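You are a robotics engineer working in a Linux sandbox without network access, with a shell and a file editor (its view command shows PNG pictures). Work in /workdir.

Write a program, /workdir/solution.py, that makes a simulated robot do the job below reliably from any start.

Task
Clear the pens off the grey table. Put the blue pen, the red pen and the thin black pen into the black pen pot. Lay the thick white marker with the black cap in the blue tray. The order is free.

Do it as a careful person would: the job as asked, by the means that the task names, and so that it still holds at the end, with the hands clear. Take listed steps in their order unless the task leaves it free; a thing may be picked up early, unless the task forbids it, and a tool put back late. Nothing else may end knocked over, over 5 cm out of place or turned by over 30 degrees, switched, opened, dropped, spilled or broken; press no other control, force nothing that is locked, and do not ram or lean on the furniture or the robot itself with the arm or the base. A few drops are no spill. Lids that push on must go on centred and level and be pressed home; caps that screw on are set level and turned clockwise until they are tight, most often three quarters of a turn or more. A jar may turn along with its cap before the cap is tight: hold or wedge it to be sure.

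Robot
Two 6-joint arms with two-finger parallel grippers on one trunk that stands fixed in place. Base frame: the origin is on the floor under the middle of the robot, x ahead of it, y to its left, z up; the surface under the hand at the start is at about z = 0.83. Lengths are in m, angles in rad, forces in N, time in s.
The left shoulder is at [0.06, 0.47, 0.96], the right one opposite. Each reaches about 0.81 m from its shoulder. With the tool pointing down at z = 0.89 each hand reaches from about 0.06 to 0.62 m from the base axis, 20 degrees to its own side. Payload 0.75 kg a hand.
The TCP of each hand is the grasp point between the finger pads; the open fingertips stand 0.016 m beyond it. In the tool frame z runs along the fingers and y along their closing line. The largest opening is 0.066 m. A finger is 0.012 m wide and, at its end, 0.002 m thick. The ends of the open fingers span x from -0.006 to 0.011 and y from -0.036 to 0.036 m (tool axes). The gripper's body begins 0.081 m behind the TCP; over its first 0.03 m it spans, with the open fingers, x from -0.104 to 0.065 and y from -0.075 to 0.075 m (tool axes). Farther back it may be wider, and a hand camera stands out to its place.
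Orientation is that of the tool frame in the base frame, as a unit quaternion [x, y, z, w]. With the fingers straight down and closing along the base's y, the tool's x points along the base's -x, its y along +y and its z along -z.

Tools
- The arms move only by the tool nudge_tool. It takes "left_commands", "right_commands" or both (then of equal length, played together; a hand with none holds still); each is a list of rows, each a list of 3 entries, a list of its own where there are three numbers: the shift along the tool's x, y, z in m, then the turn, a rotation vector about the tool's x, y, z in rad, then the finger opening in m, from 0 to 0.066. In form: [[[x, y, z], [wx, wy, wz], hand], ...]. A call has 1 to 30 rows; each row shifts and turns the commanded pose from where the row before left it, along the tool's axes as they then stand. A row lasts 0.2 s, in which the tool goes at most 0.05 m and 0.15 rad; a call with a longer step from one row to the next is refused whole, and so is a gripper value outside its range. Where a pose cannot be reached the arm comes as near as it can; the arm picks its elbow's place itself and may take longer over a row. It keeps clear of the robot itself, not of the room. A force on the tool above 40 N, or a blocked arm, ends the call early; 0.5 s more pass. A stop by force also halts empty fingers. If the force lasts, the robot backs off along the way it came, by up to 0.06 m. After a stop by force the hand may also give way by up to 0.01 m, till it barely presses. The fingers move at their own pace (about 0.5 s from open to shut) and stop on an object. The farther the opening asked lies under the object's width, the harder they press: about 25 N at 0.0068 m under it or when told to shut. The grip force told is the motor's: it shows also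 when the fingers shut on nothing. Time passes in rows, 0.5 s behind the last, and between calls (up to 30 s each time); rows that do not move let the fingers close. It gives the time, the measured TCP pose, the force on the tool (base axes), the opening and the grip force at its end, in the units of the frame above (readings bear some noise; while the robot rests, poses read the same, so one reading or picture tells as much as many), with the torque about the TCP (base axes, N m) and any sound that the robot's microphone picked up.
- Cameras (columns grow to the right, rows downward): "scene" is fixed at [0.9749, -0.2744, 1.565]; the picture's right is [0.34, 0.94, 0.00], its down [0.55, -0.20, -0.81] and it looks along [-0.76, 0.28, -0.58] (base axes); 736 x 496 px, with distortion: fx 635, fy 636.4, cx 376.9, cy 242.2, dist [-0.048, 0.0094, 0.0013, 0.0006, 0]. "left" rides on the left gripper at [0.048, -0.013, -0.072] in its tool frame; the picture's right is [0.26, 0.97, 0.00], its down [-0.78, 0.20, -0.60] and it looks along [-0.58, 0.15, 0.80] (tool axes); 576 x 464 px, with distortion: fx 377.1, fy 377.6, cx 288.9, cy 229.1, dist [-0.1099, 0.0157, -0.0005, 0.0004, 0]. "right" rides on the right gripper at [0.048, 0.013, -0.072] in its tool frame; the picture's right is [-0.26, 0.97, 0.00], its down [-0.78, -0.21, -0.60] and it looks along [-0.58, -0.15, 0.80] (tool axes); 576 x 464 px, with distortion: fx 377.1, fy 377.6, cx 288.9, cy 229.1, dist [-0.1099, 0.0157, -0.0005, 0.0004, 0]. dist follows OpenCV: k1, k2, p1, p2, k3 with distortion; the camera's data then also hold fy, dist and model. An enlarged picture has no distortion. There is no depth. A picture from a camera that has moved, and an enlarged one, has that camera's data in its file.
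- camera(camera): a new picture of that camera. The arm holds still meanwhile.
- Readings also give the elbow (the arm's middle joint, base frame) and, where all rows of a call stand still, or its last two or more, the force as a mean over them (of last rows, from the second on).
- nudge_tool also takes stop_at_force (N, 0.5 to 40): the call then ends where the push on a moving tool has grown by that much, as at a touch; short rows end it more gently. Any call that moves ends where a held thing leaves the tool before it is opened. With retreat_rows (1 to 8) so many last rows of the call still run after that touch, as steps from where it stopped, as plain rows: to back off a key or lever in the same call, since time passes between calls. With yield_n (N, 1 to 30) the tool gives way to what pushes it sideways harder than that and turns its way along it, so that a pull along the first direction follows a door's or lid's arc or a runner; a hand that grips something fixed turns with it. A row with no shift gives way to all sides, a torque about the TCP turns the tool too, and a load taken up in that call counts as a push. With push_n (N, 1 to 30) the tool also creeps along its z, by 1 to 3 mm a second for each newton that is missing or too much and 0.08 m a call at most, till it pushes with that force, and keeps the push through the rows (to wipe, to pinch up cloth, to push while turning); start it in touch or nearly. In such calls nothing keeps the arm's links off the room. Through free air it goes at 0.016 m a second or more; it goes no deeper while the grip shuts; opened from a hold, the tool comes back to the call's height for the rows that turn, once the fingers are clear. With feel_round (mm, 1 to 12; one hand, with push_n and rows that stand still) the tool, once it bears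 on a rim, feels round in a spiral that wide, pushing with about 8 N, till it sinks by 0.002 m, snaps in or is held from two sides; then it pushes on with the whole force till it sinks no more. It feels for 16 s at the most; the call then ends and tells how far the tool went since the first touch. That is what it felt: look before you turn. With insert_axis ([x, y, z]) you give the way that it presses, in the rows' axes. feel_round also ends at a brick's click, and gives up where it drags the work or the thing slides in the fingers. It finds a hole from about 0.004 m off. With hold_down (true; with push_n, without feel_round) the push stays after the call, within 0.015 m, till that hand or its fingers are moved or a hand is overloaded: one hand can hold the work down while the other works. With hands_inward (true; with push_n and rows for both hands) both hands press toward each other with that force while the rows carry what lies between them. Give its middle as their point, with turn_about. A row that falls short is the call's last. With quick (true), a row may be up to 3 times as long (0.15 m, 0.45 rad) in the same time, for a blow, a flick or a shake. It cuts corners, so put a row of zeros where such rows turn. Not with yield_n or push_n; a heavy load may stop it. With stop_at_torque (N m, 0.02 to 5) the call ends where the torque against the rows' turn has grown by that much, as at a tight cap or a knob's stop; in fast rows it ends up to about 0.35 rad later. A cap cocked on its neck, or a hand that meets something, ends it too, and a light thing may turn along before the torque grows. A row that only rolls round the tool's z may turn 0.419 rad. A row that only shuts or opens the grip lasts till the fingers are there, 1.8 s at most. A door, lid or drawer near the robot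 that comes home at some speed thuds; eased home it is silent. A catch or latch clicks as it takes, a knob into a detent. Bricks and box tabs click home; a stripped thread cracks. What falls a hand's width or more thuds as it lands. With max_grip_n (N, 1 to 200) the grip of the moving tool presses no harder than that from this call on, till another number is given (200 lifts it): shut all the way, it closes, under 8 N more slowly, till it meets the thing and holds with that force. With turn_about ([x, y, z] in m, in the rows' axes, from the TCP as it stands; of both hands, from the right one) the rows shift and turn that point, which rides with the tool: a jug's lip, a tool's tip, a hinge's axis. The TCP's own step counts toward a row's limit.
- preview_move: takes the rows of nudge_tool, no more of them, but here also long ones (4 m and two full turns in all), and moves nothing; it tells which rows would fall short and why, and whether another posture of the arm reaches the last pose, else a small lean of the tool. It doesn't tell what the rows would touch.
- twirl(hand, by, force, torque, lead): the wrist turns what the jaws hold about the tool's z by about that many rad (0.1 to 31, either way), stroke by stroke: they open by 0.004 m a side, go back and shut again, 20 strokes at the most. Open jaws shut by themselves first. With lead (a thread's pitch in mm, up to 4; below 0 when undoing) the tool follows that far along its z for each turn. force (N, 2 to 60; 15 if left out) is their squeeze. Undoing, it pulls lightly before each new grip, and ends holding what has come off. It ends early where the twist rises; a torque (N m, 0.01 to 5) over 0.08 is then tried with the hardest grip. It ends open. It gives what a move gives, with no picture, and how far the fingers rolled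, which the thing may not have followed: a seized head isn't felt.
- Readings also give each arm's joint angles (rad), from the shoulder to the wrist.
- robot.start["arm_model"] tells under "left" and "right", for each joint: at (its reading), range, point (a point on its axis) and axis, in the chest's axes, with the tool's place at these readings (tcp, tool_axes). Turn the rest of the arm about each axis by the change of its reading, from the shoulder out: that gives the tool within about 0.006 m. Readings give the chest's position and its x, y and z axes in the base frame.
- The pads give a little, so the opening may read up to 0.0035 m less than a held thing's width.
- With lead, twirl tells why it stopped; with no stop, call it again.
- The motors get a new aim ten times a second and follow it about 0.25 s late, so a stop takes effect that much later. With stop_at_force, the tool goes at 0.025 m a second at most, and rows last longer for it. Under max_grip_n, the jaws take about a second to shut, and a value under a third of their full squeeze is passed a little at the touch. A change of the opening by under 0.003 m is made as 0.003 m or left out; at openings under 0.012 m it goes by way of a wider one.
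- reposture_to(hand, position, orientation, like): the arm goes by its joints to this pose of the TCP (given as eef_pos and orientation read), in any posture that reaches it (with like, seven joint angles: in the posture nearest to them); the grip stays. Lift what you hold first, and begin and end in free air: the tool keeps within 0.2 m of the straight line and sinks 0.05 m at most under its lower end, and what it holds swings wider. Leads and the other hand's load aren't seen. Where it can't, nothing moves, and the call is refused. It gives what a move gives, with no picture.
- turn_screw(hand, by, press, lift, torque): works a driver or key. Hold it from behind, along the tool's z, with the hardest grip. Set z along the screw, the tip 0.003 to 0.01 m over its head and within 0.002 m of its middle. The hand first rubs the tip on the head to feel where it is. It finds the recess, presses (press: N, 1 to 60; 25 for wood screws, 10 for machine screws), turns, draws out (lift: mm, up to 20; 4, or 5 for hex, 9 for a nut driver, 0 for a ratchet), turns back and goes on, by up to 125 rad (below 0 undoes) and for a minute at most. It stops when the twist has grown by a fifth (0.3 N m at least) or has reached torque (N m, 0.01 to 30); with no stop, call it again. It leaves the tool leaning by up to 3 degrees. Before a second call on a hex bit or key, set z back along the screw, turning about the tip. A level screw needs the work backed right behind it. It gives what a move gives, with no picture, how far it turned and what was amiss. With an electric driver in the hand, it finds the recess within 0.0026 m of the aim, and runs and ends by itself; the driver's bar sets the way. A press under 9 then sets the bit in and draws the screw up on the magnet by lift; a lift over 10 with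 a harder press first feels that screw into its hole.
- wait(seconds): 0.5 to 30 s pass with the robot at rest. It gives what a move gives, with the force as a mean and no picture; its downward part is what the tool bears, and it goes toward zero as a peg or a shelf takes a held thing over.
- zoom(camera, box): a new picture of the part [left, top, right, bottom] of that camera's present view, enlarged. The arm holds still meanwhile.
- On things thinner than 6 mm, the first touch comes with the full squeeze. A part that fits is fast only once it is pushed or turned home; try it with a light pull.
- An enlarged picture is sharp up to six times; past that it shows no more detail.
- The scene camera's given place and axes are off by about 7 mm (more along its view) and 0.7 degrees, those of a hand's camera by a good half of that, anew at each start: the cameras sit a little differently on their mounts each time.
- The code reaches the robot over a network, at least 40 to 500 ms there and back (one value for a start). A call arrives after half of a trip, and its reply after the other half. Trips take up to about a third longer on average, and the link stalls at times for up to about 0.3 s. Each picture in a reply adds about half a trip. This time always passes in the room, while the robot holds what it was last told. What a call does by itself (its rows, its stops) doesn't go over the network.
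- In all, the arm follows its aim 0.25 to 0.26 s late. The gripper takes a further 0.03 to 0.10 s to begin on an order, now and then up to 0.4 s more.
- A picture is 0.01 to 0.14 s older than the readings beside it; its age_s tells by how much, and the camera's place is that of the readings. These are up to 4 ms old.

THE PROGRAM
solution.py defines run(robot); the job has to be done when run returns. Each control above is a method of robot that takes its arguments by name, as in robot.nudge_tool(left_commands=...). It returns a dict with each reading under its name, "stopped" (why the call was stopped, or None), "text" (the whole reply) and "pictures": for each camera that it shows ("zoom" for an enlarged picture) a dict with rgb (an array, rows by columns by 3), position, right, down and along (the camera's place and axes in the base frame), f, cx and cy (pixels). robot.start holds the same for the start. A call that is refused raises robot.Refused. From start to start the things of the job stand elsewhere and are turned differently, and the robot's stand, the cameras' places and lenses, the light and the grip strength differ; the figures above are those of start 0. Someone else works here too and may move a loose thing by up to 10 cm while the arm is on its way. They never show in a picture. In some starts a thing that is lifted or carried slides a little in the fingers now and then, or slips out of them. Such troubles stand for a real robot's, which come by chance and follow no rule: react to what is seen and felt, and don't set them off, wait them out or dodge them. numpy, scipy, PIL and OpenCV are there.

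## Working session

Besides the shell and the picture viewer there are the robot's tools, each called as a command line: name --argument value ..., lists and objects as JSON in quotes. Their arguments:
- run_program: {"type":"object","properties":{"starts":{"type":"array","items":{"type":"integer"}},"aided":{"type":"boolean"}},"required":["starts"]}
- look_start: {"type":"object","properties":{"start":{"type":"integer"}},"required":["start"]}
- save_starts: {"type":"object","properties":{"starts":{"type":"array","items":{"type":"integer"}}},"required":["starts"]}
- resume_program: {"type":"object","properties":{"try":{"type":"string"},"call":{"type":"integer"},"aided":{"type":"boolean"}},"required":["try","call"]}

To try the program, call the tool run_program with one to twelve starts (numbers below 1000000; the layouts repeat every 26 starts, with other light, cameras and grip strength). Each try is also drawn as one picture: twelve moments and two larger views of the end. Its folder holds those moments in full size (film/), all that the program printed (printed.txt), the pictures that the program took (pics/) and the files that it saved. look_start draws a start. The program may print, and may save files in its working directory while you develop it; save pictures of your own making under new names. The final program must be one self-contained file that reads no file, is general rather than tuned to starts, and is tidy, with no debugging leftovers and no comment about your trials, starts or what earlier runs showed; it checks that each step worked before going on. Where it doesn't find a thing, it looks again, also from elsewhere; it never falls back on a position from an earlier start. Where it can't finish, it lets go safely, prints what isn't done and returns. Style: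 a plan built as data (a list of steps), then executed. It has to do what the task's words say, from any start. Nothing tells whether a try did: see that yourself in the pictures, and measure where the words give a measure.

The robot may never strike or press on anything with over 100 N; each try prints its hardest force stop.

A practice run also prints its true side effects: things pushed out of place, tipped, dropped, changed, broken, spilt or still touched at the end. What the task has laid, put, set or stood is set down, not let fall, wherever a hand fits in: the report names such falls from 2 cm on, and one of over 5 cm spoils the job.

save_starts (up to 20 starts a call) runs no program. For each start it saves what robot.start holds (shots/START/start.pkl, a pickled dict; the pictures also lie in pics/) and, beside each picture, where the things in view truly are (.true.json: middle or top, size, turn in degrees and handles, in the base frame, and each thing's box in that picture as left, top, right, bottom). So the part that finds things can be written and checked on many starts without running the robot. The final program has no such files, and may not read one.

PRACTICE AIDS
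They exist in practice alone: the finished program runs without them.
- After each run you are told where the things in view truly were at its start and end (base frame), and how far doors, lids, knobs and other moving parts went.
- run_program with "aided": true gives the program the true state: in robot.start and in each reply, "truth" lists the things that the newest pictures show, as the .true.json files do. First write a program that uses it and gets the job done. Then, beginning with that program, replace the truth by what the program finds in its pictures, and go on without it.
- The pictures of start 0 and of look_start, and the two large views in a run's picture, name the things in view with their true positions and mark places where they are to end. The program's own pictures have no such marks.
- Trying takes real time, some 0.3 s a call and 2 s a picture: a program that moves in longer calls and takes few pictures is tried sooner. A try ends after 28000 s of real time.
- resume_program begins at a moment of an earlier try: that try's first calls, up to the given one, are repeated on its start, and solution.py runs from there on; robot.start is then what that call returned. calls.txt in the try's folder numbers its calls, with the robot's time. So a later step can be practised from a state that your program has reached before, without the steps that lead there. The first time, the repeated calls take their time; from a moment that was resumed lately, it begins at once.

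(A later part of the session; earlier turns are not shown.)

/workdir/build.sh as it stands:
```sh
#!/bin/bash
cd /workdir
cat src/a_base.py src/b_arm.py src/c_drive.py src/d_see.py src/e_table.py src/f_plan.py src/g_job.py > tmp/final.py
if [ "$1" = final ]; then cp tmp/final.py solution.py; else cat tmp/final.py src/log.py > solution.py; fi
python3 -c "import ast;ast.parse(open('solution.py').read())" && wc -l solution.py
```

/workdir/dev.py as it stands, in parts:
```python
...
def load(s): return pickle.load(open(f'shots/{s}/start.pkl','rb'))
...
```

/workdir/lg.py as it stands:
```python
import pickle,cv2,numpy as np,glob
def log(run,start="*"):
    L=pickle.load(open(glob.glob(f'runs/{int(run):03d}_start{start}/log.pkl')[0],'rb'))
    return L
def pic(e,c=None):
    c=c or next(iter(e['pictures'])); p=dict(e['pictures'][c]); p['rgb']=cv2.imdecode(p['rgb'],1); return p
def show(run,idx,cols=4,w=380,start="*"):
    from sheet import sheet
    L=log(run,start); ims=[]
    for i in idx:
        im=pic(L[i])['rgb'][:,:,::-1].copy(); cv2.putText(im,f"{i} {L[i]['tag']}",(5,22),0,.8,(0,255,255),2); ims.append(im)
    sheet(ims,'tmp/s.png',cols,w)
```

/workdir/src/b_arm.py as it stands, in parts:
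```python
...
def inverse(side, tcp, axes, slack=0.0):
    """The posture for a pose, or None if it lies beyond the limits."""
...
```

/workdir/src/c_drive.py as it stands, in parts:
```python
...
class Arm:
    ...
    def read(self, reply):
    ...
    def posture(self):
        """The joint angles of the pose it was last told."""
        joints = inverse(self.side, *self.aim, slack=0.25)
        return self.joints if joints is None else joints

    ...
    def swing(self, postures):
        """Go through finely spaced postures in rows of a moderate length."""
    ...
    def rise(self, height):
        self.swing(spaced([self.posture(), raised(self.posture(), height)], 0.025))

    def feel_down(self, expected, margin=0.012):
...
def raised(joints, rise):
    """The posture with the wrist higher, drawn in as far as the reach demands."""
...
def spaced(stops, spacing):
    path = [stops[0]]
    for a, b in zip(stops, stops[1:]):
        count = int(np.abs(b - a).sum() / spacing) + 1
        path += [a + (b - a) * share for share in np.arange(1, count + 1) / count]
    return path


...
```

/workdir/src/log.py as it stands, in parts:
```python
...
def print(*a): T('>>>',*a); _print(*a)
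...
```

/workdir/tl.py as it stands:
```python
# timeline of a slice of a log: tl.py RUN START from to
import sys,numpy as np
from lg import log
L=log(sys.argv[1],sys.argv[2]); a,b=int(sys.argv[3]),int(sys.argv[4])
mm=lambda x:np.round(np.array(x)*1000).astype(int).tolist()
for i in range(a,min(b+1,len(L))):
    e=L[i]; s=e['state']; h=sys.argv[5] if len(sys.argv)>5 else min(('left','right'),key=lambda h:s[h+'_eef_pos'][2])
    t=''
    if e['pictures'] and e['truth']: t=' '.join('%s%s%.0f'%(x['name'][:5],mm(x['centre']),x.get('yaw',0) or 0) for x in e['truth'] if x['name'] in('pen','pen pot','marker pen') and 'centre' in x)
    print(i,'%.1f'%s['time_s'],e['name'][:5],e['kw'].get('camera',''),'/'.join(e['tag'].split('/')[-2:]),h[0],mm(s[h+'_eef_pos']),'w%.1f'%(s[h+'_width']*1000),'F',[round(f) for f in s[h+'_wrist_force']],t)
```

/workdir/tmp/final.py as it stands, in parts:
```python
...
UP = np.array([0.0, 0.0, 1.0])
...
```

run_program --starts '[12,13,14,15,16,17]' --aided true

```text
start 12: the program ran to its end; ended at 314 s after 222 calls; force stops 0; side effects: none; picture: runs/011_start12/film.png
truly, at the start (base frame, m): pen middle [0.349, 0.223, 0.835], turned 77.0 degrees; pen pot middle [0.305, 0.078, 0.878], turned -121.0 degrees; pen middle [0.413, 0.186, 0.835], turned 83.0 degrees; pen middle [0.306, -0.206, 0.835], turned -1.0 degrees; marker pen middle [0.312, -0.099, 0.839], turned 61.0 degrees; blue tray top [0.347, -0.341, 0.832], turned -72.0 degrees; blue tray middle [0.347, -0.341, 0.841], turned -72.0 degrees
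truly, at the end (base frame, m): pen middle [0.306, 0.089, 0.894], turned 30.0 degrees; pen pot middle [0.305, 0.078, 0.878], turned -121.0 degrees; pen middle [0.323, 0.083, 0.898], turned -17.0 degrees; pen middle [0.289, 0.062, 0.901], turned 48.0 degrees; marker pen middle [0.338, -0.343, 0.843], turned 19.0 degrees; blue tray top [0.347, -0.341, 0.832], turned -72.0 degrees; blue tray middle [0.347, -0.341, 0.841], turned -72.0 degrees; sponge middle [0.57, -0.54, 0.846]; hex key middle [0.575, -0.63, 0.832], turned -10.0 degrees; belt switch middle [0.59, -0.735, 0.9], turned to 0.0 degrees (shut 0.0, open 60.0)
truly, parts that move: belt switch turns from 0 (shut) to 60 (open) degrees: 0 at the start, 0 to 0 on the way, 0 at the end
Done.
calls 223 time 313.5

start 13: the program ran to its end; ended at 294 s after 220 calls; force stops 0; side effects: none; picture: runs/011_start13/film.png
truly, at the start (base frame, m): pen middle [0.327, 0.347, 0.835], turned -146.0 degrees; pen pot middle [0.263, 0.005, 0.878], turned 13.0 degrees; pen middle [0.289, 0.202, 0.835], turned -82.0 degrees; pen middle [0.365, -0.197, 0.835], turned -61.0 degrees; marker pen middle [0.237, -0.131, 0.839], turned -131.0 degrees; blue tray top [0.288, -0.406, 0.832], turned 88.0 degrees; sponge middle [0.52, -0.49, 0.846]; blue tray middle [0.288, -0.406, 0.841], turned 88.0 degrees; hex key middle [0.525, -0.58, 0.832], turned -10.0 degrees; blank pink-grip toothbrush middle [0.572, 0.121, 0.843], turned 0.0 degrees; blank orange-grip toothbrush middle [0.575, 0.083, 0.843], turned -1.0 degrees; blank green-grip toothbrush middle [0.577, 0.159, 0.843], turned 0.0 degrees; grey tray middle [0.575, 0.14, 0.841], turned -90.0 degrees; blank toothbrush middle [0.572, 0.197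, 0.843], turned -1.0 degrees
truly, at the end (base frame, m): pen middle [0.263, -0.003, 0.896], turned -48.0 degrees; pen pot middle [0.264, 0.002, 0.878], turned 14.0 degrees; pen middle [0.269, -0.011, 0.893], turned 165.0 degrees; pen middle [0.287, 0.007, 0.901], turned -3.0 degrees; marker pen middle [0.297, -0.411, 0.844], turned 177.0 degrees; blue tray top [0.288, -0.406, 0.832], turned 88.0 degrees; blue tray middle [0.288, -0.406, 0.841], turned 88.0 degrees; sponge middle [0.52, -0.49, 0.846]; hex key middle [0.525, -0.58, 0.832], turned -10.0 degrees; belt speed dial middle [0.54, -0.75, 0.9], turned to 0.0 degrees (shut 0.0, open 120.0)
truly, parts that move: belt switch turns from 0 (shut) to 60 (open) degrees: 0 at the start, 0 to 0 on the way, 0 at the end; belt speed dial turns from 0 (shut) to 120 (open) degrees: 0 at the start, 0 to 0 on the way, 0 at the end
Could not lay the marker in the blue tray: the marker is no longer in front of the fingers.
Done.
calls 221 time 292.6

start 14: the program ran to its end; ended at 286 s after 222 calls; force stops 0; side effects: none; picture: runs/011_start14/film.png
truly, at the start (base frame, m): pen middle [0.466, 0.249, 0.835], turned -91.0 degrees; pen pot middle [0.293, 0.062, 0.878], turned -180.0 degrees; pen middle [0.374, 0.208, 0.835], turned 88.0 degrees; pen middle [0.44, -0.154, 0.835], turned 139.0 degrees; marker pen middle [0.304, -0.077, 0.839], turned -88.0 degrees; blue tray top [0.36, -0.435, 0.832], turned 41.0 degrees; blue tray middle [0.36, -0.435, 0.841], turned 41.0 degrees; blank pink-grip toothbrush middle [0.622, 0.071, 0.843], turned 0.0 degrees; blank orange-grip toothbrush middle [0.625, 0.033, 0.843], turned -1.0 degrees; blank green-grip toothbrush middle [0.627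, 0.109, 0.843], turned 0.0 degrees; blank toothbrush middle [0.622, 0.147, 0.843], turned -1.0 degrees; grey tray middle [0.625, 0.09, 0.841], turned -90.0 degrees
truly, at the end (base frame, m): pen middle [0.296, 0.078, 0.893], turned -159.0 degrees; pen pot middle [0.294, 0.062, 0.878], turned -180.0 degrees; pen middle [0.305, 0.054, 0.894], turned 17.0 degrees; pen middle [0.314, 0.071, 0.901], turned 22.0 degrees; marker pen middle [0.363, -0.424, 0.842], turned -50.0 degrees; blue tray top [0.36, -0.435, 0.832], turned 41.0 degrees; blue tray middle [0.36, -0.435, 0.841], turned 41.0 degrees; sponge middle [0.57, -0.54, 0.846]; hex key middle [0.575, -0.63, 0.832], turned -10.0 degrees; belt switch middle [0.59, -0.735, 0.9], turned to 0.0 degrees (shut 0.0, open 60.0)
truly, parts that move: belt switch turns from 0 (shut) to 60 (open) degrees: 0 at the start, 0 to 0 on the way, 0 at the end; belt speed dial turns from 0 (shut) to 120 (open) degrees: 0 at the start, 0 to 0 on the way, 0 at the end
Could not lay the marker in the blue tray: the marker is no longer in front of the fingers.
Done.
calls 223 time 284.3

start 15: the program ran to its end; ended at 290 s after 222 calls; force stops 0; side effects: none; picture: runs/011_start15/film.png
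truly, at the start (base frame, m): pen middle [0.223, 0.085, 0.835], turned 108.0 degrees; pen pot middle [0.353, -0.168, 0.878], turned -169.0 degrees; pen middle [0.386, 0.238, 0.835], turned -87.0 degrees; pen middle [0.243, -0.117, 0.835], turned 88.0 degrees; marker pen middle [0.28, -0.21, 0.839], turned -90.0 degrees; blue tray top [0.459, -0.361, 0.832], turned -53.0 degrees; blue tray middle [0.459, -0.361, 0.841], turned -53.0 degrees; blank pink-grip toothbrush middle [0.572, 0.021, 0.843], turned 0.0 degrees; blank toothbrush middle [0.572, 0.097, 0.843], turned -1.0 degrees; blank green-grip toothbrush middle [0.577, 0.059, 0.843], turned 0.0 degrees; blank orange-grip toothbrush middle [0.575, -0.017, 0.843], turned -1.0 degrees; grey tray middle [0.575, 0.04, 0.841], turned -90.0 degrees
truly, at the end (base frame, m): pen middle [0.363, -0.142, 0.896], turned -139.0 degrees; pen pot middle [0.358, -0.157, 0.878], turned -165.0 degrees; pen middle [0.352, -0.154, 0.893], turned -40.0 degrees; pen middle [0.351, -0.14, 0.894], turned -130.0 degrees; marker pen middle [0.456, -0.357, 0.843], turned -143.0 degrees; blue tray top [0.459, -0.361, 0.832], turned -53.0 degrees; blue tray middle [0.459, -0.361, 0.841], turned -53.0 degrees; sponge middle [0.52, -0.59, 0.846]; hex key middle [0.525, -0.68, 0.832], turned -10.0 degrees; belt switch middle [0.54, -0.785, 0.9], turned to 0.0 degrees (shut 0.0, open 60.0)
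truly, parts that move: belt switch turns from 0 (shut) to 60 (open) degrees: 0 at the start, 0 to 0 on the way, 0 at the end
Could not lay the marker in the blue tray: the marker is no longer in front of the fingers.
Done.
calls 223 time 287.8

start 16: the program ran to its end; ended at 294 s after 235 calls; force stops 0; side effects: none; picture: runs/011_start16/film.png
truly, at the start (base frame, m): pen middle [0.318, 0.312, 0.835], turned -27.0 degrees; pen pot middle [0.316, 0.064, 0.878], turned -70.0 degrees; pen middle [0.415, 0.261, 0.835], turned -91.0 degrees; pen middle [0.435, -0.149, 0.835], turned -173.0 degrees; marker pen middle [0.374, -0.066, 0.839], turned -134.0 degrees; blue tray top [0.463, -0.316, 0.832], turned 88.0 degrees; blue tray middle [0.463, -0.316, 0.841], turned 88.0 degrees; blank pink-grip toothbrush middle [0.622, 0.071, 0.843], turned 0.0 degrees; blank toothbrush middle [0.622, 0.147, 0.843], turned -1.0 degrees; blank green-grip toothbrush middle [0.627, 0.109, 0.843], turned 0.0 degrees
truly, at the end (base frame, m): pen middle [0.321, 0.078, 0.893], turned -164.0 degrees; pen pot middle [0.316, 0.065, 0.878], turned -70.0 degrees; pen middle [0.317, 0.065, 0.896], turned -146.0 degrees; pen middle [0.331, 0.067, 0.896], turned 19.0 degrees; marker pen middle [0.452, -0.307, 0.843], turned 179.0 degrees; blue tray top [0.463, -0.316, 0.832], turned 88.0 degrees; blue tray middle [0.463, -0.316, 0.841], turned 88.0 degrees; sponge middle [0.57, -0.54, 0.846]; hex key middle [0.575, -0.63, 0.832], turned -10.0 degrees; belt switch middle [0.59, -0.735, 0.9], turned to 0.0 degrees (shut 0.0, open 60.0)
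truly, parts that move: belt switch turns from 0 (shut) to 60 (open) degrees: 0 at the start, 0 to 0 on the way, 0 at the end
Could not put the black pen into the pen pot: the black pen is no longer in front of the fingers.
Done.
calls 236 time 293.9

start 17: the program ran to its end; ended at 497 s after 328 calls; force stops 0; side effects: none; picture: runs/011_start17/film.png
truly, at the start (base frame, m): pen middle [0.26, 0.139, 0.835], turned 119.0 degrees; pen pot middle [0.406, 0.029, 0.878], turned -171.0 degrees; pen middle [0.431, 0.266, 0.835], turned -162.0 degrees; pen middle [0.233, -0.155, 0.835], turned -93.0 degrees; marker pen middle [0.369, -0.172, 0.839], turned -80.0 degrees; blue tray top [0.341, -0.398, 0.832], turned 6.0 degrees; blue tray middle [0.341, -0.398, 0.841], turned 6.0 degrees; blank pink-grip toothbrush middle [0.572, 0.071, 0.843], turned 0.0 degrees; blank toothbrush middle [0.572, 0.147, 0.843], turned -1.0 degrees; blank green-grip toothbrush middle [0.577, 0.109, 0.843], turned 0.0 degrees; blank orange-grip toothbrush middle [0.575, 0.033, 0.843], turned -1.0 degrees; grey tray middle [0.575, 0.09, 0.841], turned -90.0 degrees
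truly, at the end (base frame, m): pen middle [0.41, 0.037, 0.891], turned -120.0 degrees; pen pot middle [0.407, 0.03, 0.878], turned -172.0 degrees; pen middle [0.431, 0.033, 0.902], turned 7.0 degrees; pen middle [0.403, 0.017, 0.893], turned 13.0 degrees; marker pen middle [0.35, -0.387, 0.842], turned -81.0 degrees; blue tray top [0.34, -0.398, 0.832], turned 6.0 degrees; blue tray middle [0.34, -0.398, 0.841], turned 6.0 degrees; sponge middle [0.52, -0.54, 0.846]; hex key middle [0.525, -0.63, 0.832], turned -10.0 degrees; belt switch middle [0.54, -0.735, 0.9], turned to 0.0 degrees (shut 0.0, open 60.0)
truly, parts that move: belt switch turns from 0 (shut) to 60 (open) degrees: 0 at the start, 0 to 0 on the way, 0 at the end; belt speed dial turns from 0 (shut) to 120 (open) degrees: 0 at the start, 0 to 0 on the way, 0 at the end
Could not lay the marker in the blue tray: the marker is no longer in front of the fingers.
Could not put the blue pen into the pen pot: the left arm was halted: stopped in row 4 (left hand): the held thing left the tool; the commanded pose is now the measured one.
While clearing the hands: the blue pen is not between the fingers.
Could not put the red pen into the pen pot: the red pen is not between the fingers.
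Could not lay the marker in the blue tray: something is in the way under the hand.
Could not put the red pen into the pen pot: the left arm was halted: stopped in row 4 (left hand): the held thing left the tool; the commanded pose is now the measured one.
While clearing the hands: the red pen is not between the fingers.
Done.
calls 329 time 496.6
```

```bash
cd /workdir; grep -B5 -A1 -E ">>> Could" runs/011_start17/trace.txt | cut -c1-150; echo; cat > mv.py <<'EOF'
# when did things move (by truth)?
import sys,glob,pickle,numpy as np
for d in sorted(glob.glob(f'runs/{int(sys.argv[1]):03d}_start{sys.argv[2] if len(sys.argv)>2 else "*"}')):
    L=pickle.load(open(d+'/log.pkl','rb')); last={}; out=[]
    for i,e in enumerate(L):
        if not e['pictures']: continue
        for t in e['truth'] or []:
            if t['name'] in('pen pot','blue tray','grey tray','sponge','hex key') and 'centre' in t:
                c=np.array(t['centre']); n=t['name']
                if n in last and np.linalg.norm(c-last[n][0])>0.0025: out.append('%s %s between %d and %d (%s)'%(n,np.round((c-last[n][0])*1e3).astype(int)[:2],last[n][1],i,e['tag'].split('/')[-1]))
                last[n]=(c,i)
    print(d[5:],out)
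EOF
python3 mv.py 9; python3 mv.py 10; python3 mv.py 11
```

```text
[  4   6.8] choose_grasp right az -80 tilt 15 roll 0 reach 0 open 48
[  6  17.8] survey right | mark [371, -167, 837] -83 0.81 | red  [235, -143, 829] -94 0.83 | pot [392, 24, 826] tray [324, -403] edge 183
[  6  17.8] calibrate [17, 12, 0]
[  6  17.8] choose_grasp right az -83 tilt 15 roll 0 reach 0 open 48
[  9  23.6] track LOST
[  9  23.6] >>> Could not lay the marker in the blue tray: the marker is no longer in front of the fingers.
[ 12  29.4] survey scene | mark [388, -77, 839] -78 0.70 | red  [236, -149, 835] -94 0.83 | blue [260, 143, 835] 119 0.79 | blac [429, 267, 835] 16 0.
--
[ 17  40.9] track blue [259, 126, 835] 119 0.88 moved [-1, 2, 0] reach 47 aside -1 below 36
[ 22  45.5] feel_down dz 1.4 lag 8.4 F [1.4, 1.3, 16.1]
[ 25  47.1] track blue [259, 127, 836] 119 0.84 moved [0, 1, 1] reach 41 aside 0 below 1
[ 26  48.5] set_fingers 0 -> 8.4 F [5.3, -4.6, 0.8]
[ 27  50.5]      text: stopped in row 4 (left hand): the held thing left the tool; the commanded pose is now the measured one
[ 27  50.5] >>> Could not put the blue pen into the pen pot: the left arm was halted: stopped in row 4 (left hand): the held thing left the tool; the 
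[ 27  50.5] let_go at [232, 173, 930] [2.1, -2.9, 0.4] pot [409, 17, 826]
--
[110 157.9] track red  [234, -163, 837] -92 0.73 moved [-1, 0, 0] reach 38 aside -2 below 3
[111 159.4] set_fingers 0 -> 10.9 F [0.0, -2.5, 1.5]
[113 164.5]      text: stopped in row 12 (left hand): the held thing left the tool; the commanded pose is now the measured one
[113 164.5] let_go at [338, -61, 1017] [0.8, -2.8, 1.2] pot [405, 21, 826]
[114 165.5] set_fingers 40 -> 40.0 F [0.5, 0.3, -0.3]
[114 165.5] >>> Could not put the red pen into the pen pot: the red pen is not between the fingers.
[116 171.2] survey scene | mark [386, -84, 839] -81 0.57 | red  [377, -100, 835] -173 0.48 | blue [243, 145, 835] 119 0.77 | pot [406, 21, 826] tray [
--
[117 171.2] choose_grasp right az 99 tilt 35 roll 0 reach 0 open 48
[119 181.7] survey right | mark [397, -74, 836] -82 0.64 | red  [380, -88, 840] -173 0.60 | blue [262, 164, 829] 119 0.73 | pot [416, 33, 829] tray [3
[119 181.7] calibrate [24, 6, 0]
[119 181.7] choose_grasp right az 98 tilt 35 roll 0 reach 0 open 48
[122 186.8] track mark [383, -64, 836] -83 0.49 moved [-14, 10, 0] reach 31 aside 9 below 20
[128 192.3] >>> Could not lay the marker in the blue tray: something is in the way under the hand.
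[131 199.4] survey scene | mark [395, -51, 839] -69 0.61 | red  [336, -95, 835] 136 0.88 | blue [254, 154, 835] 119 0.76 | pot [421, 33, 824] tray [35
--
[205 328.8] track red  [324, -108, 835] 135 0.87 moved [-2, 0, 0] reach 62 aside 0 below 30
[213 336.0] feel_down dz 3.4 lag 17.4 F [-0.9, 1.0, 11.5]
[218 339.3] track red  [325, -107, 836] 135 0.82 moved [1, 1, 1] reach 37 aside 2 below 3
[219 340.7] set_fingers 0 -> 8.4 F [2.9, -11.9, 2.8]
[220 342.7]      text: stopped in row 4 (left hand): the held thing left the tool; the commanded pose is now the measured one
[220 342.7] >>> Could not put the red pen into the pen pot: the left arm was halted: stopped in row 4 (left hand): the held thing left the tool; the c
[220 342.7] let_go at [282, -63, 915] [-0.1, 1.8, 1.2] pot [414, 24, 824]

009_start1 []
009_start2 []
009_start3 ['pen pot [-3 -2] between 81 and 100 (watch_pot)']
009_start4 []
010_start11 []
010_start5 ['pen pot [-3  2] between 97 and 101 (watch_pot)']
010_start6 []
010_start7 []
010_start8 ['pen pot [-4 -1] between 236 and 240 (watch_pot)']
010_start9 []
011_start12 []
011_start13 ['pen pot [ 1 -3] between 148 and 171 (check_pot_stayed)']
011_start14 []
011_start15 ['pen pot [6 9] between 9 and 12 (survey)', 'pen pot [3 0] between 146 and 168 (check_pot_stayed)', 'pen pot [-4  2] between 169 and 173 (watch_pot)']
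011_start16 []
011_start17 []
```

```bash
cd /workdir && head -14 runs/011_start15/trace.txt | cut -c1-200; python3 tl.py 11 15 6 12 right; python3 tl.py 11 15 143 173; python3 -c "
from lg import *
show(11,[6,9,12,168,169,173],3,420,15)"
```

```text
[  3   6.4] survey scene | mark [285, -227, 839] -90 0.80 | red  [245, -133, 835] 87 0.86 | blue [227, 68, 835] 107 0.68 | blac [395, 219, 835] -89 0.77 | pot [358, -184, 828] tray [462, -379] edge 20
[  4   6.4] survey scene | mark [285, -227, 839] -90 0.80 | red  [245, -134, 835] 87 0.85 | blue [228, 68, 835] 106 0.71 | blac [394, 223, 835] -87 0.78 | pot [358, -185, 828] tray [461, -379] edge 20
[  4   6.4] choose_grasp right az 90 tilt 25 roll 0 reach 15 open 48
[  6  16.7] survey right | mark [290, -209, 836] -94 0.83 | red  [257, -122, 837] 84 0.78 | blue [249, 80, 836] 106 0.63 | pot [365, -168, 825] tray [461, -379] edge 217
[  6  16.7] calibrate [5, 18, 0]
[  6  16.7] choose_grasp right az 86 tilt 15 roll 0 reach 15 open 48
[  9  22.1] track LOST
[  9  22.1] >>> Could not lay the marker in the blue tray: the marker is no longer in front of the fingers.
[ 12  27.8] survey scene | mark [259, -259, 839] -94 0.81 | red  [251, -116, 835] 87 0.87 | blue [233, 86, 835] 107 0.67 | blac [399, 241, 835] -87 0.77 | pot [370, -157, 828] tray [467, -361] edge 20
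[ 12  27.8] choose_grasp right az 87 tilt 35 roll 0 reach 43 open 40
[ 14  34.5] survey right | red  [249, -116, 833] 84 0.83 | blue [241, 80, 837] 105 0.63 | blac [415, 226, 834] -88 0.72 | pot [369, -159, 821] tray [467, -361] edge 209
[ 14  34.5] calibrate [4, 18, 0]
[ 14  34.5] choose_grasp right az 84 tilt 35 roll 0 reach 43 open 40
[ 17  39.8] track red  [246, -120, 835] 84 0.81 moved [-3, -4, 2] reach 59 aside 2 below 27
6 16.7 camer right look_closely/survey r [270, -309, 962] w66.0 F [2, 0, 8] pen[223, 85, 835]108 pen p[353, -168, 878]-169 pen[386, 238, 835]-87 pen[243, -117, 835]88 marke[280, -210, 839]-90
7 20.8 nudge  straddle/travel r [285, -249, 938] w48.0 F [-10, -10, -2] 
8 22.1 nudge  take/straddle r [292, -230, 886] w48.0 F [3, 1, 8] 
9 22.1 camer right straddle/track r [292, -230, 886] w48.0 F [3, 1, 8] pen[223, 85, 835]108 pen p[353, -168, 878]-169 pen[386, 238, 835]-87 pen[243, -117, 835]88 marke[250, -261, 839]-94
10 24.3 nudge  recover/clear_hands r [348, -182, 1018] w48.0 F [0, 0, -8] 
11 27.8 nudge  park/travel r [282, -493, 1113] w48.0 F [1, 2, -11] 
12 27.8 camer scene search/survey r [282, -493, 1113] w48.0 F [1, 2, -11] pen[223, 85, 835]108 pen p[359, -159, 878]-165 pen[386, 238, 835]-87 pen[243, -117, 835]88 marke[250, -261, 839]-94
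143 198.8 zoom scene deliver/stand_in_pot l [290, -114, 1150] w10.8 F [0, 1, 3] pen[373, -156, 895]-152 pen p[359, -159, 878]-165 pen[311, -136, 1109]-39 pen[359, -149, 892]-132 marke[250, -261, 839]-94
144 201.0 nudge  deliver/stand_in_pot l [299, -127, 1083] w10.8 F [-1, -3, 6] 
145 201.0 camer right stand_in_pot/watch_pot l [299, -127, 1083] w10.8 F [-1, -3, 6] pen[373, -156, 895]-152 pen p[359, -159, 878]-165 pen[320, -149, 1041]-39 pen[359, -149, 892]-132 marke[250, -261, 839]-94
146 201.0 zoom scene stand_in_pot/watch_pot l [299, -127, 1083] w10.8 F [-1, -3, 6] pen[373, -156, 895]-152 pen p[359, -159, 878]-165 pen[320, -149, 1041]-39 pen[359, -149, 892]-132 marke[250, -261, 839]-94
147 202.8 nudge  deliver/stand_in_pot l [317, -116, 1058] w10.8 F [4, -22, -1] 
148 203.7 nudge  stand_in_pot/lower_pen l [320, -114, 1055] w10.8 F [3, -22, -1] 
149 204.7 nudge  stand_in_pot/lower_pen l [322, -114, 1057] w10.8 F [-2, -6, 4] 
150 206.2 nudge  stand_in_pot/lower_pen l [327, -120, 1022] w10.8 F [-1, -3, 5] 
151 207.2 nudge  stand_in_pot/lower_pen l [329, -121, 1005] w10.8 F [0, -3, 5] 
152 208.3 nudge  stand_in_pot/lower_pen l [333, -123, 986] w10.8 F [-5, 12, 3] 
153 209.1 nudge  stand_in_pot/lower_pen l [336, -124, 973] w10.8 F [-6, 16, 3] 
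154 210.2 nudge  stand_in_pot/lower_pen l [338, -128, 959] w10.8 F [-6, 18, 3] 
155 211.0 nudge  stand_in_pot/lower_pen l [341, -130, 949] w10.8 F [-6, 17, 3] 
156 211.9 nudge  lower_pen/feel_down l [341, -131, 947] w10.8 F [-4, 8, 4] 
157 212.7 nudge  lower_pen/feel_down l [341, -131, 944] w10.8 F [-3, 11, 4] 
158 213.6 nudge  lower_pen/feel_down l [342, -131, 943] w10.8 F [-5, 12, 4] 
159 214.4 nudge  lower_pen/feel_down l [341, -132, 943] w10.8 F [-1, 8, 6] 
160 215.3 nudge  lower_pen/feel_down l [342, -132, 942] w10.8 F [0, 2, 7] 
161 216.1 nudge  lower_pen/feel_down l [342, -133, 942] w10.8 F [-1, 2, 8] 
162 216.9 nudge  lower_pen/feel_down l [342, -133, 942] w10.8 F [0, -1, 8] 
163 217.8 nudge  lower_pen/ease_off l [342, -133, 942] w10.8 F [-1, 7, 7] 
164 218.6 nudge  lower_pen/ease_off l [342, -132, 941] w10.8 F [0, 0, 4] 
165 219.5 nudge  lower_pen/ease_off l [341, -133, 941] w10.8 F [-2, 2, 3] 
166 220.3 nudge  lower_pen/ease_off l [341, -133, 941] w10.8 F [-3, 4, 3] 
167 221.2 nudge  lower_pen/ease_off l [341, -132, 941] w10.8 F [0, -3, -1] 
168 221.2 camer right stand_in_pot/check_pot_stayed l [341, -132, 941] w10.8 F [0, -3, -1] pen[367, -143, 896]-133 pen p[362, -159, 878]-164 pen[362, -155, 899]-38 pen[355, -147, 893]-122 marke[250, -261, 839]-94
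169 221.2 zoom scene stand_in_pot/check_pot_stayed l [341, -132, 941] w10.8 F [0, -3, -1] pen[367, -143, 896]-133 pen p[362, -159, 878]-164 pen[362, -155, 899]-38 pen[355, -147, 893]-122 marke[250, -261, 839]-94
170 223.1 nudge  stand_in_pot/let_go l [342, -131, 940] w25.9 F [1, -8, 0] 
171 224.5 nudge  deliver/stand_in_pot l [288, -95, 965] w25.8 F [4, -17, -7] 
172 225.8 nudge  deliver/stand_in_pot l [289, -98, 1027] w25.8 F [1, 0, -8] 
173 225.8 camer right stand_in_pot/watch_pot l [289, -98, 1027] w25.8 F [1, 0, -8] pen[363, -142, 896]-139 pen p[358, -157, 878]-165 pen[352, -154, 893]-40 pen[351, -140, 894]-130 marke[250, -261, 839]-94
```

View /workdir/tmp/s.png

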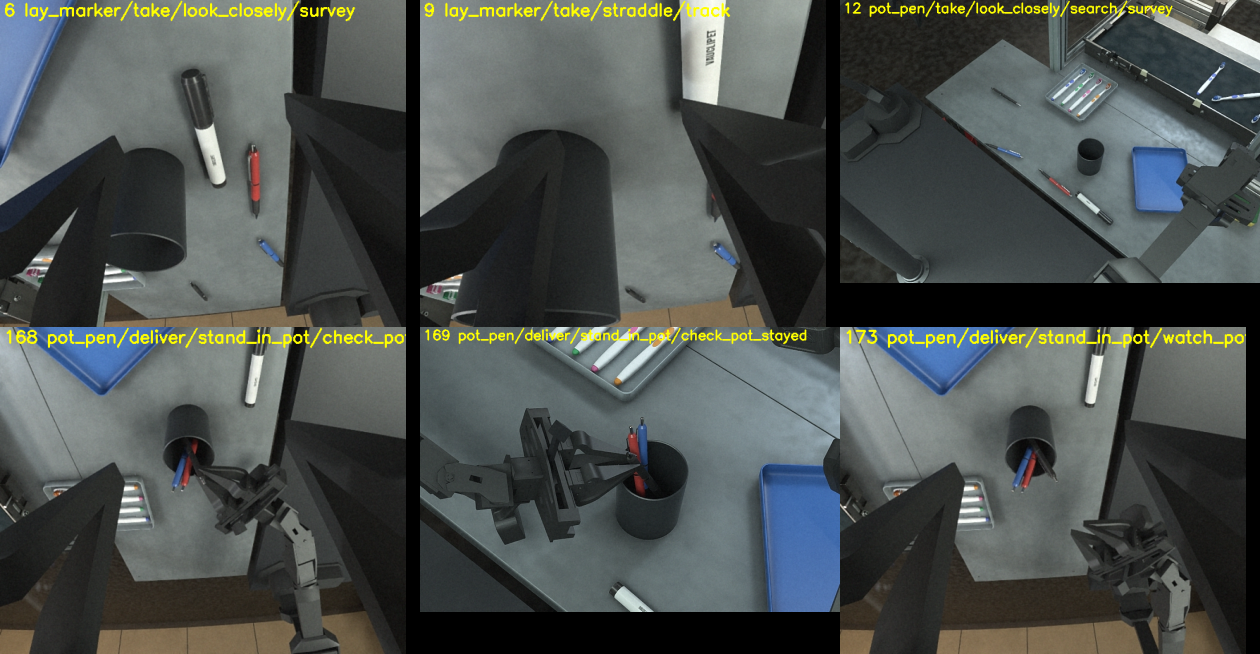

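```bash
cd /workdir && python3 - <<'EOF'
def sub(path, old, new, count=1):
    s=open(path).read()
    assert s.count(old)>=1, (path, old)
    open(path,'w').write(s.replace(old,new,count))
sub('src/c_drive.py','''        self.swing(spaced([self.posture(), raised(self.posture(), height)], 0.025))
''','''        """Go straight up as far as the joints allow, and the rest of the height as they can."""
        (tcp, axes), postures = self.aim, [self.posture()]
        for risen in np.arange(0.005, height + 0.005, 0.005):
            joints = inverse(self.side, tcp + risen * UP, axes, slack=0.06)
            if joints is None:
                postures += spaced([postures[-1], raised(postures[-1], height - risen)], 0.025)
                break
            postures.append(joints)
        self.swing(postures)
''')
EOF
./build.sh
```

```text
1400 solution.py
```

run_program --starts '[18,19,20,21,22,23]' --aided true

```text
start 18: the program ran to its end; ended at 363 s after 249 calls; force stops 0; side effects: none; picture: runs/012_start18/film.png
truly, at the start (base frame, m): pen middle [0.447, 0.344, 0.835], turned 150.0 degrees; pen pot middle [0.444, 0.047, 0.878], turned 29.0 degrees; pen middle [0.516, 0.247, 0.835], turned 5.0 degrees; pen middle [0.445, -0.112, 0.835], turned -82.0 degrees; marker pen middle [0.38, -0.096, 0.839], turned 87.0 degrees; blue tray top [0.488, -0.311, 0.832], turned -103.0 degrees; blue tray middle [0.488, -0.311, 0.841], turned -103.0 degrees
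truly, at the end (base frame, m): pen middle [0.47, 0.048, 0.904], turned -25.0 degrees; pen pot middle [0.442, 0.047, 0.878], turned 29.0 degrees; pen middle [0.465, 0.036, 0.902], turned -180.0 degrees; pen middle [0.426, 0.035, 0.899], turned -154.0 degrees; marker pen middle [0.488, -0.312, 0.843], turned -19.0 degrees; blue tray top [0.487, -0.311, 0.832], turned -103.0 degrees; blue tray middle [0.487, -0.311, 0.841], turned -103.0 degrees
Could not put the red pen into the pen pot: the right arm was halted: stopped in row 4 (right hand): the held thing left the tool; the commanded pose is now the measured one.
While clearing the hands: the red pen is not between the fingers.
Done.
calls 250 time 362.5

start 19: the program ran to its end; ended at 299 s after 220 calls; force stops 0; side effects: none; picture: runs/012_start19/film.png
truly, at the start (base frame, m): pen middle [0.303, 0.203, 0.835], turned -85.0 degrees; pen pot middle [0.303, 0.003, 0.878], turned 178.0 degrees; pen middle [0.415, 0.161, 0.835], turned -69.0 degrees; pen middle [0.501, -0.194, 0.835], turned 138.0 degrees; marker pen middle [0.422, -0.054, 0.839], turned -88.0 degrees; blue tray top [0.363, -0.402, 0.832], turned 53.0 degrees; blue tray middle [0.363, -0.402, 0.841], turned 53.0 degrees; blank pink-grip toothbrush middle [0.622, 0.071, 0.843], turned 0.0 degrees; blank toothbrush middle [0.622, 0.147, 0.843], turned -1.0 degrees; blank green-grip toothbrush middle [0.627, 0.109, 0.843], turned 0.0 degrees; grey tray middle [0.625, 0.09, 0.841], turned -90.0 degrees; blank orange-grip toothbrush middle [0.625, 0.033, 0.843], turned -1.0 degrees
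truly, at the end (base frame, m): pen middle [0.305, 0.011, 0.892], turned -148.0 degrees; pen pot middle [0.302, 0.002, 0.878], turned 178.0 degrees; pen middle [0.321, -0.002, 0.895], turned -128.0 degrees; pen middle [0.314, -0.015, 0.898], turned -8.0 degrees; marker pen middle [0.366, -0.399, 0.843], turned -40.0 degrees; blue tray top [0.362, -0.402, 0.832], turned 52.0 degrees; blue tray middle [0.362, -0.402, 0.841], turned 52.0 degrees; sponge middle [0.57, -0.54, 0.846]; hex key middle [0.575, -0.63, 0.832], turned -10.0 degrees; belt switch middle [0.59, -0.735, 0.9], turned to 0.0 degrees (shut 0.0, open 60.0)
truly, parts that move: belt switch turns from 0 (shut) to 60 (open) degrees: 0 at the start, 0 to 0 on the way, 0 at the end
Done.
calls 221 time 298.8

start 20: the program ran to its end; ended at 379 s after 277 calls; force stops 0; side effects: none; picture: runs/012_start20/film.png
truly, at the start (base frame, m): pen middle [0.343, 0.372, 0.835], turned 50.0 degrees; pen pot middle [0.492, 0.065, 0.878], turned -146.0 degrees; pen middle [0.486, 0.319, 0.835], turned -86.0 degrees; pen middle [0.503, -0.082, 0.835], turned 177.0 degrees; marker pen middle [0.299, -0.043, 0.839], turned 168.0 degrees; blue tray top [0.393, -0.319, 0.832], turned 80.0 degrees; blue tray middle [0.393, -0.319, 0.841], turned 80.0 degrees; blank pink-grip toothbrush middle [0.622, 0.221, 0.843], turned 0.0 degrees; blank orange-grip toothbrush middle [0.625, 0.183, 0.843], turned -1.0 degrees; grey tray middle [0.625, 0.24, 0.841], turned -90.0 degrees; blank green-grip toothbrush middle [0.627, 0.259, 0.843], turned 0.0 degrees; blank toothbrush middle [0.622, 0.297, 0.843], turned -1.0 degrees
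truly, at the end (base frame, m): pen middle [0.484, 0.072, 0.893], turned -54.0 degrees; pen pot middle [0.492, 0.07, 0.878], turned -154.0 degrees; pen middle [0.492, 0.079, 0.892], turned -60.0 degrees; pen middle [0.501, 0.05, 0.898], turned -135.0 degrees; marker pen middle [0.36, -0.315, 0.843], turned 173.0 degrees; blue tray top [0.393, -0.319, 0.832], turned 80.0 degrees; blue tray middle [0.393, -0.319, 0.841], turned 80.0 degrees; belt switch middle [0.59, -0.585, 0.9], turned to 0.0 degrees (shut 0.0, open 60.0); belt speed dial middle [0.59, -0.65, 0.9], turned to 0.0 degrees (shut 0.0, open 120.0); sponge middle [0.57, -0.39, 0.846]; hex key middle [0.575, -0.48, 0.832], turned -10.0 degrees; lamp switch middle [0.59, -0.715, 0.9], turned to 60.0 degrees (shut 0.0, open 60.0)
truly, parts that move: belt switch turns from 0 (shut) to 60 (open) degrees: 0 at the start, 0 to 0 on the way, 0 at the end; belt speed dial turns from 0 (shut) to 120 (open) degrees: 0 at the start, 0 to 0 on the way, 0 at the end; lamp switch turns from 0 (shut) to 60 (open) degrees: 60 at the start, 60 to 60 on the way, 60 at the end
Could not put the red pen into the pen pot: the red pen is no longer in front of the fingers.
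Could not put the red pen into the pen pot: the right arm was halted: stopped in row 4 (right hand): the held thing left the tool; the commanded pose is now the measured one.
While clearing the hands: the red pen is not between the fingers.
Could not put the red pen into the pen pot: the red pen is not between the fingers.
Done.
calls 278 time 379.0

start 21: the program ran to its end; ended at 365 s after 238 calls; force stops 0; side effects: none; picture: runs/012_start21/film.png
truly, at the start (base frame, m): pen middle [0.251, 0.324, 0.835], turned -174.0 degrees; pen pot middle [0.447, -0.024, 0.878], turned -162.0 degrees; pen middle [0.38, 0.246, 0.835], turned 63.0 degrees; pen middle [0.331, 0.027, 0.835], turned 61.0 degrees; marker pen middle [0.319, -0.127, 0.839], turned 88.0 degrees; blue tray top [0.412, -0.301, 0.832], turned 88.0 degrees; sponge middle [0.52, -0.49, 0.846]; blue tray middle [0.412, -0.301, 0.841], turned 88.0 degrees; hex key middle [0.525, -0.58, 0.832], turned -10.0 degrees; belt switch middle [0.54, -0.685, 0.9], turned to 0.0 degrees (shut 0.0, open 60.0); belt speed dial middle [0.54, -0.75, 0.9], turned to 0.0 degrees (shut 0.0, open 120.0); blank pink-grip toothbrush middle [0.572, 0.121, 0.843], turned 0.0 degrees; blank orange-grip toothbrush middle [0.575, 0.083, 0.843], turned -1.0 degrees; blank green-grip toothbrush middle [0.577, 0.159, 0.843], turned 0.0 degrees; grey tray middle [0.575, 0.14, 0.841], turned -90.0 degrees; blank toothbrush middle [0.572, 0.197, 0.843], turned -1.0 degrees
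truly, at the end (base frame, m): pen middle [0.434, -0.034, 0.893], turned -12.0 degrees; pen pot middle [0.444, -0.025, 0.878], turned -163.0 degrees; pen middle [0.437, -0.024, 0.892], turned -13.0 degrees; pen middle [0.445, -0.013, 0.893], turned -154.0 degrees; marker pen middle [0.411, -0.317, 0.842], turned 0.0 degrees; blue tray top [0.412, -0.301, 0.832], turned 88.0 degrees; sponge middle [0.52, -0.49, 0.846]; blue tray middle [0.412, -0.301, 0.841], turned 88.0 degrees; belt switch middle [0.54, -0.685, 0.9], turned to 0.0 degrees (shut 0.0, open 60.0); hex key middle [0.525, -0.58, 0.832], turned -10.0 degrees
truly, parts that move: belt switch turns from 0 (shut) to 60 (open) degrees: 0 at the start, 0 to 0 on the way, 0 at the end; belt speed dial turns from 0 (shut) to 120 (open) degrees: 0 at the start, 0 to 0 on the way, 0 at the end; lamp switch turns from 0 (shut) to 60 (open) degrees: 60 at the start, 60 to 60 on the way, 60 at the end
Could not lay the marker in the blue tray: the marker is no longer in front of the fingers.
Done.
calls 239 time 362.3

start 22: the program ran to its end; ended at 403 s after 320 calls; force stops 0; side effects: none; picture: runs/012_start22/film.png
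truly, at the start (base frame, m): pen middle [0.255, 0.081, 0.835], turned 55.0 degrees; pen pot middle [0.414, -0.118, 0.878], turned 170.0 degrees; pen middle [0.388, 0.082, 0.835], turned 36.0 degrees; pen middle [0.469, -0.256, 0.835], turned -58.0 degrees; marker pen middle [0.265, -0.267, 0.839], turned -50.0 degrees; blue tray top [0.281, -0.49, 0.832], turned -4.0 degrees; blue tray middle [0.281, -0.49, 0.841], turned -4.0 degrees; sponge middle [0.52, -0.59, 0.846]
truly, at the end (base frame, m): pen middle [0.41, -0.119, 0.893], turned -157.0 degrees; pen pot middle [0.408, -0.132, 0.878], turned 161.0 degrees; pen middle [0.42, -0.129, 0.894], turned 135.0 degrees; pen middle [0.398, -0.134, 0.894], turned 143.0 degrees; marker pen middle [0.283, -0.493, 0.843], turned 86.0 degrees; blue tray top [0.28, -0.49, 0.832], turned -3.0 degrees; blue tray middle [0.28, -0.49, 0.841], turned -3.0 degrees; sponge middle [0.52, -0.59, 0.846]; hex key middle [0.525, -0.68, 0.832], turned -10.0 degrees; belt switch middle [0.54, -0.785, 0.9], turned to 0.0 degrees (shut 0.0, open 60.0)
truly, parts that move: belt switch turns from 0 (shut) to 60 (open) degrees: 0 at the start, 0 to 0 on the way, 0 at the end; belt speed dial turns from 0 (shut) to 120 (open) degrees: 0 at the start, 0 to 0 on the way, 0 at the end
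Done.
calls 321 time 402.9

start 23: the program ran to its end; ended at 366 s after 238 calls; force stops 0; side effects: none; picture: runs/012_start23/film.png
truly, at the start (base frame, m): pen middle [0.332, 0.317, 0.835], turned -96.0 degrees; pen pot middle [0.328, 0.101, 0.878], turned -16.0 degrees; pen middle [0.389, 0.292, 0.835], turned 108.0 degrees; pen middle [0.418, -0.102, 0.835], turned -9.0 degrees; marker pen middle [0.265, -0.007, 0.839], turned 149.0 degrees; blue tray top [0.326, -0.322, 0.832], turned 0.0 degrees; blue tray middle [0.326, -0.322, 0.841], turned 0.0 degrees; blank pink-grip toothbrush middle [0.572, 0.171, 0.843], turned 0.0 degrees; blank green-grip toothbrush middle [0.577, 0.209, 0.843], turned 0.0 degrees; blank toothbrush middle [0.572, 0.247, 0.843], turned -1.0 degrees; blank orange-grip toothbrush middle [0.575, 0.133, 0.843], turned -1.0 degrees; grey tray middle [0.575, 0.19, 0.841], turned -90.0 degrees
truly, at the end (base frame, m): pen middle [0.319, 0.085, 0.896], turned 179.0 degrees; pen pot middle [0.327, 0.101, 0.878], turned -15.0 degrees; pen middle [0.317, 0.098, 0.893], turned -170.0 degrees; pen middle [0.319, 0.11, 0.894], turned 9.0 degrees; marker pen middle [0.314, -0.325, 0.843], turned 97.0 degrees; blue tray top [0.326, -0.322, 0.832], turned 0.0 degrees; blue tray middle [0.326, -0.322, 0.841], turned 0.0 degrees; belt switch middle [0.54, -0.635, 0.9], turned to 0.0 degrees (shut 0.0, open 60.0); sponge middle [0.52, -0.44, 0.846]; hex key middle [0.525, -0.53, 0.832], turned -10.0 degrees; belt speed dial middle [0.54, -0.7, 0.9], turned to 0.0 degrees (shut 0.0, open 120.0); lamp switch middle [0.54, -0.765, 0.9], turned to 60.0 degrees (shut 0.0, open 60.0)
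truly, parts that move: belt switch turns from 0 (shut) to 60 (open) degrees: 0 at the start, 0 to 0 on the way, 0 at the end; belt speed dial turns from 0 (shut) to 120 (open) degrees: 0 at the start, 0 to 0 on the way, 0 at the end; lamp switch turns from 0 (shut) to 60 (open) degrees: 60 at the start, 60 to 60 on the way, 60 at the end
Could not lay the marker in the blue tray: the marker is no longer in front of the fingers.
Could not put the blue pen into the pen pot: the blue pen is not between the fingers.
Done.
calls 239 time 365.4
```

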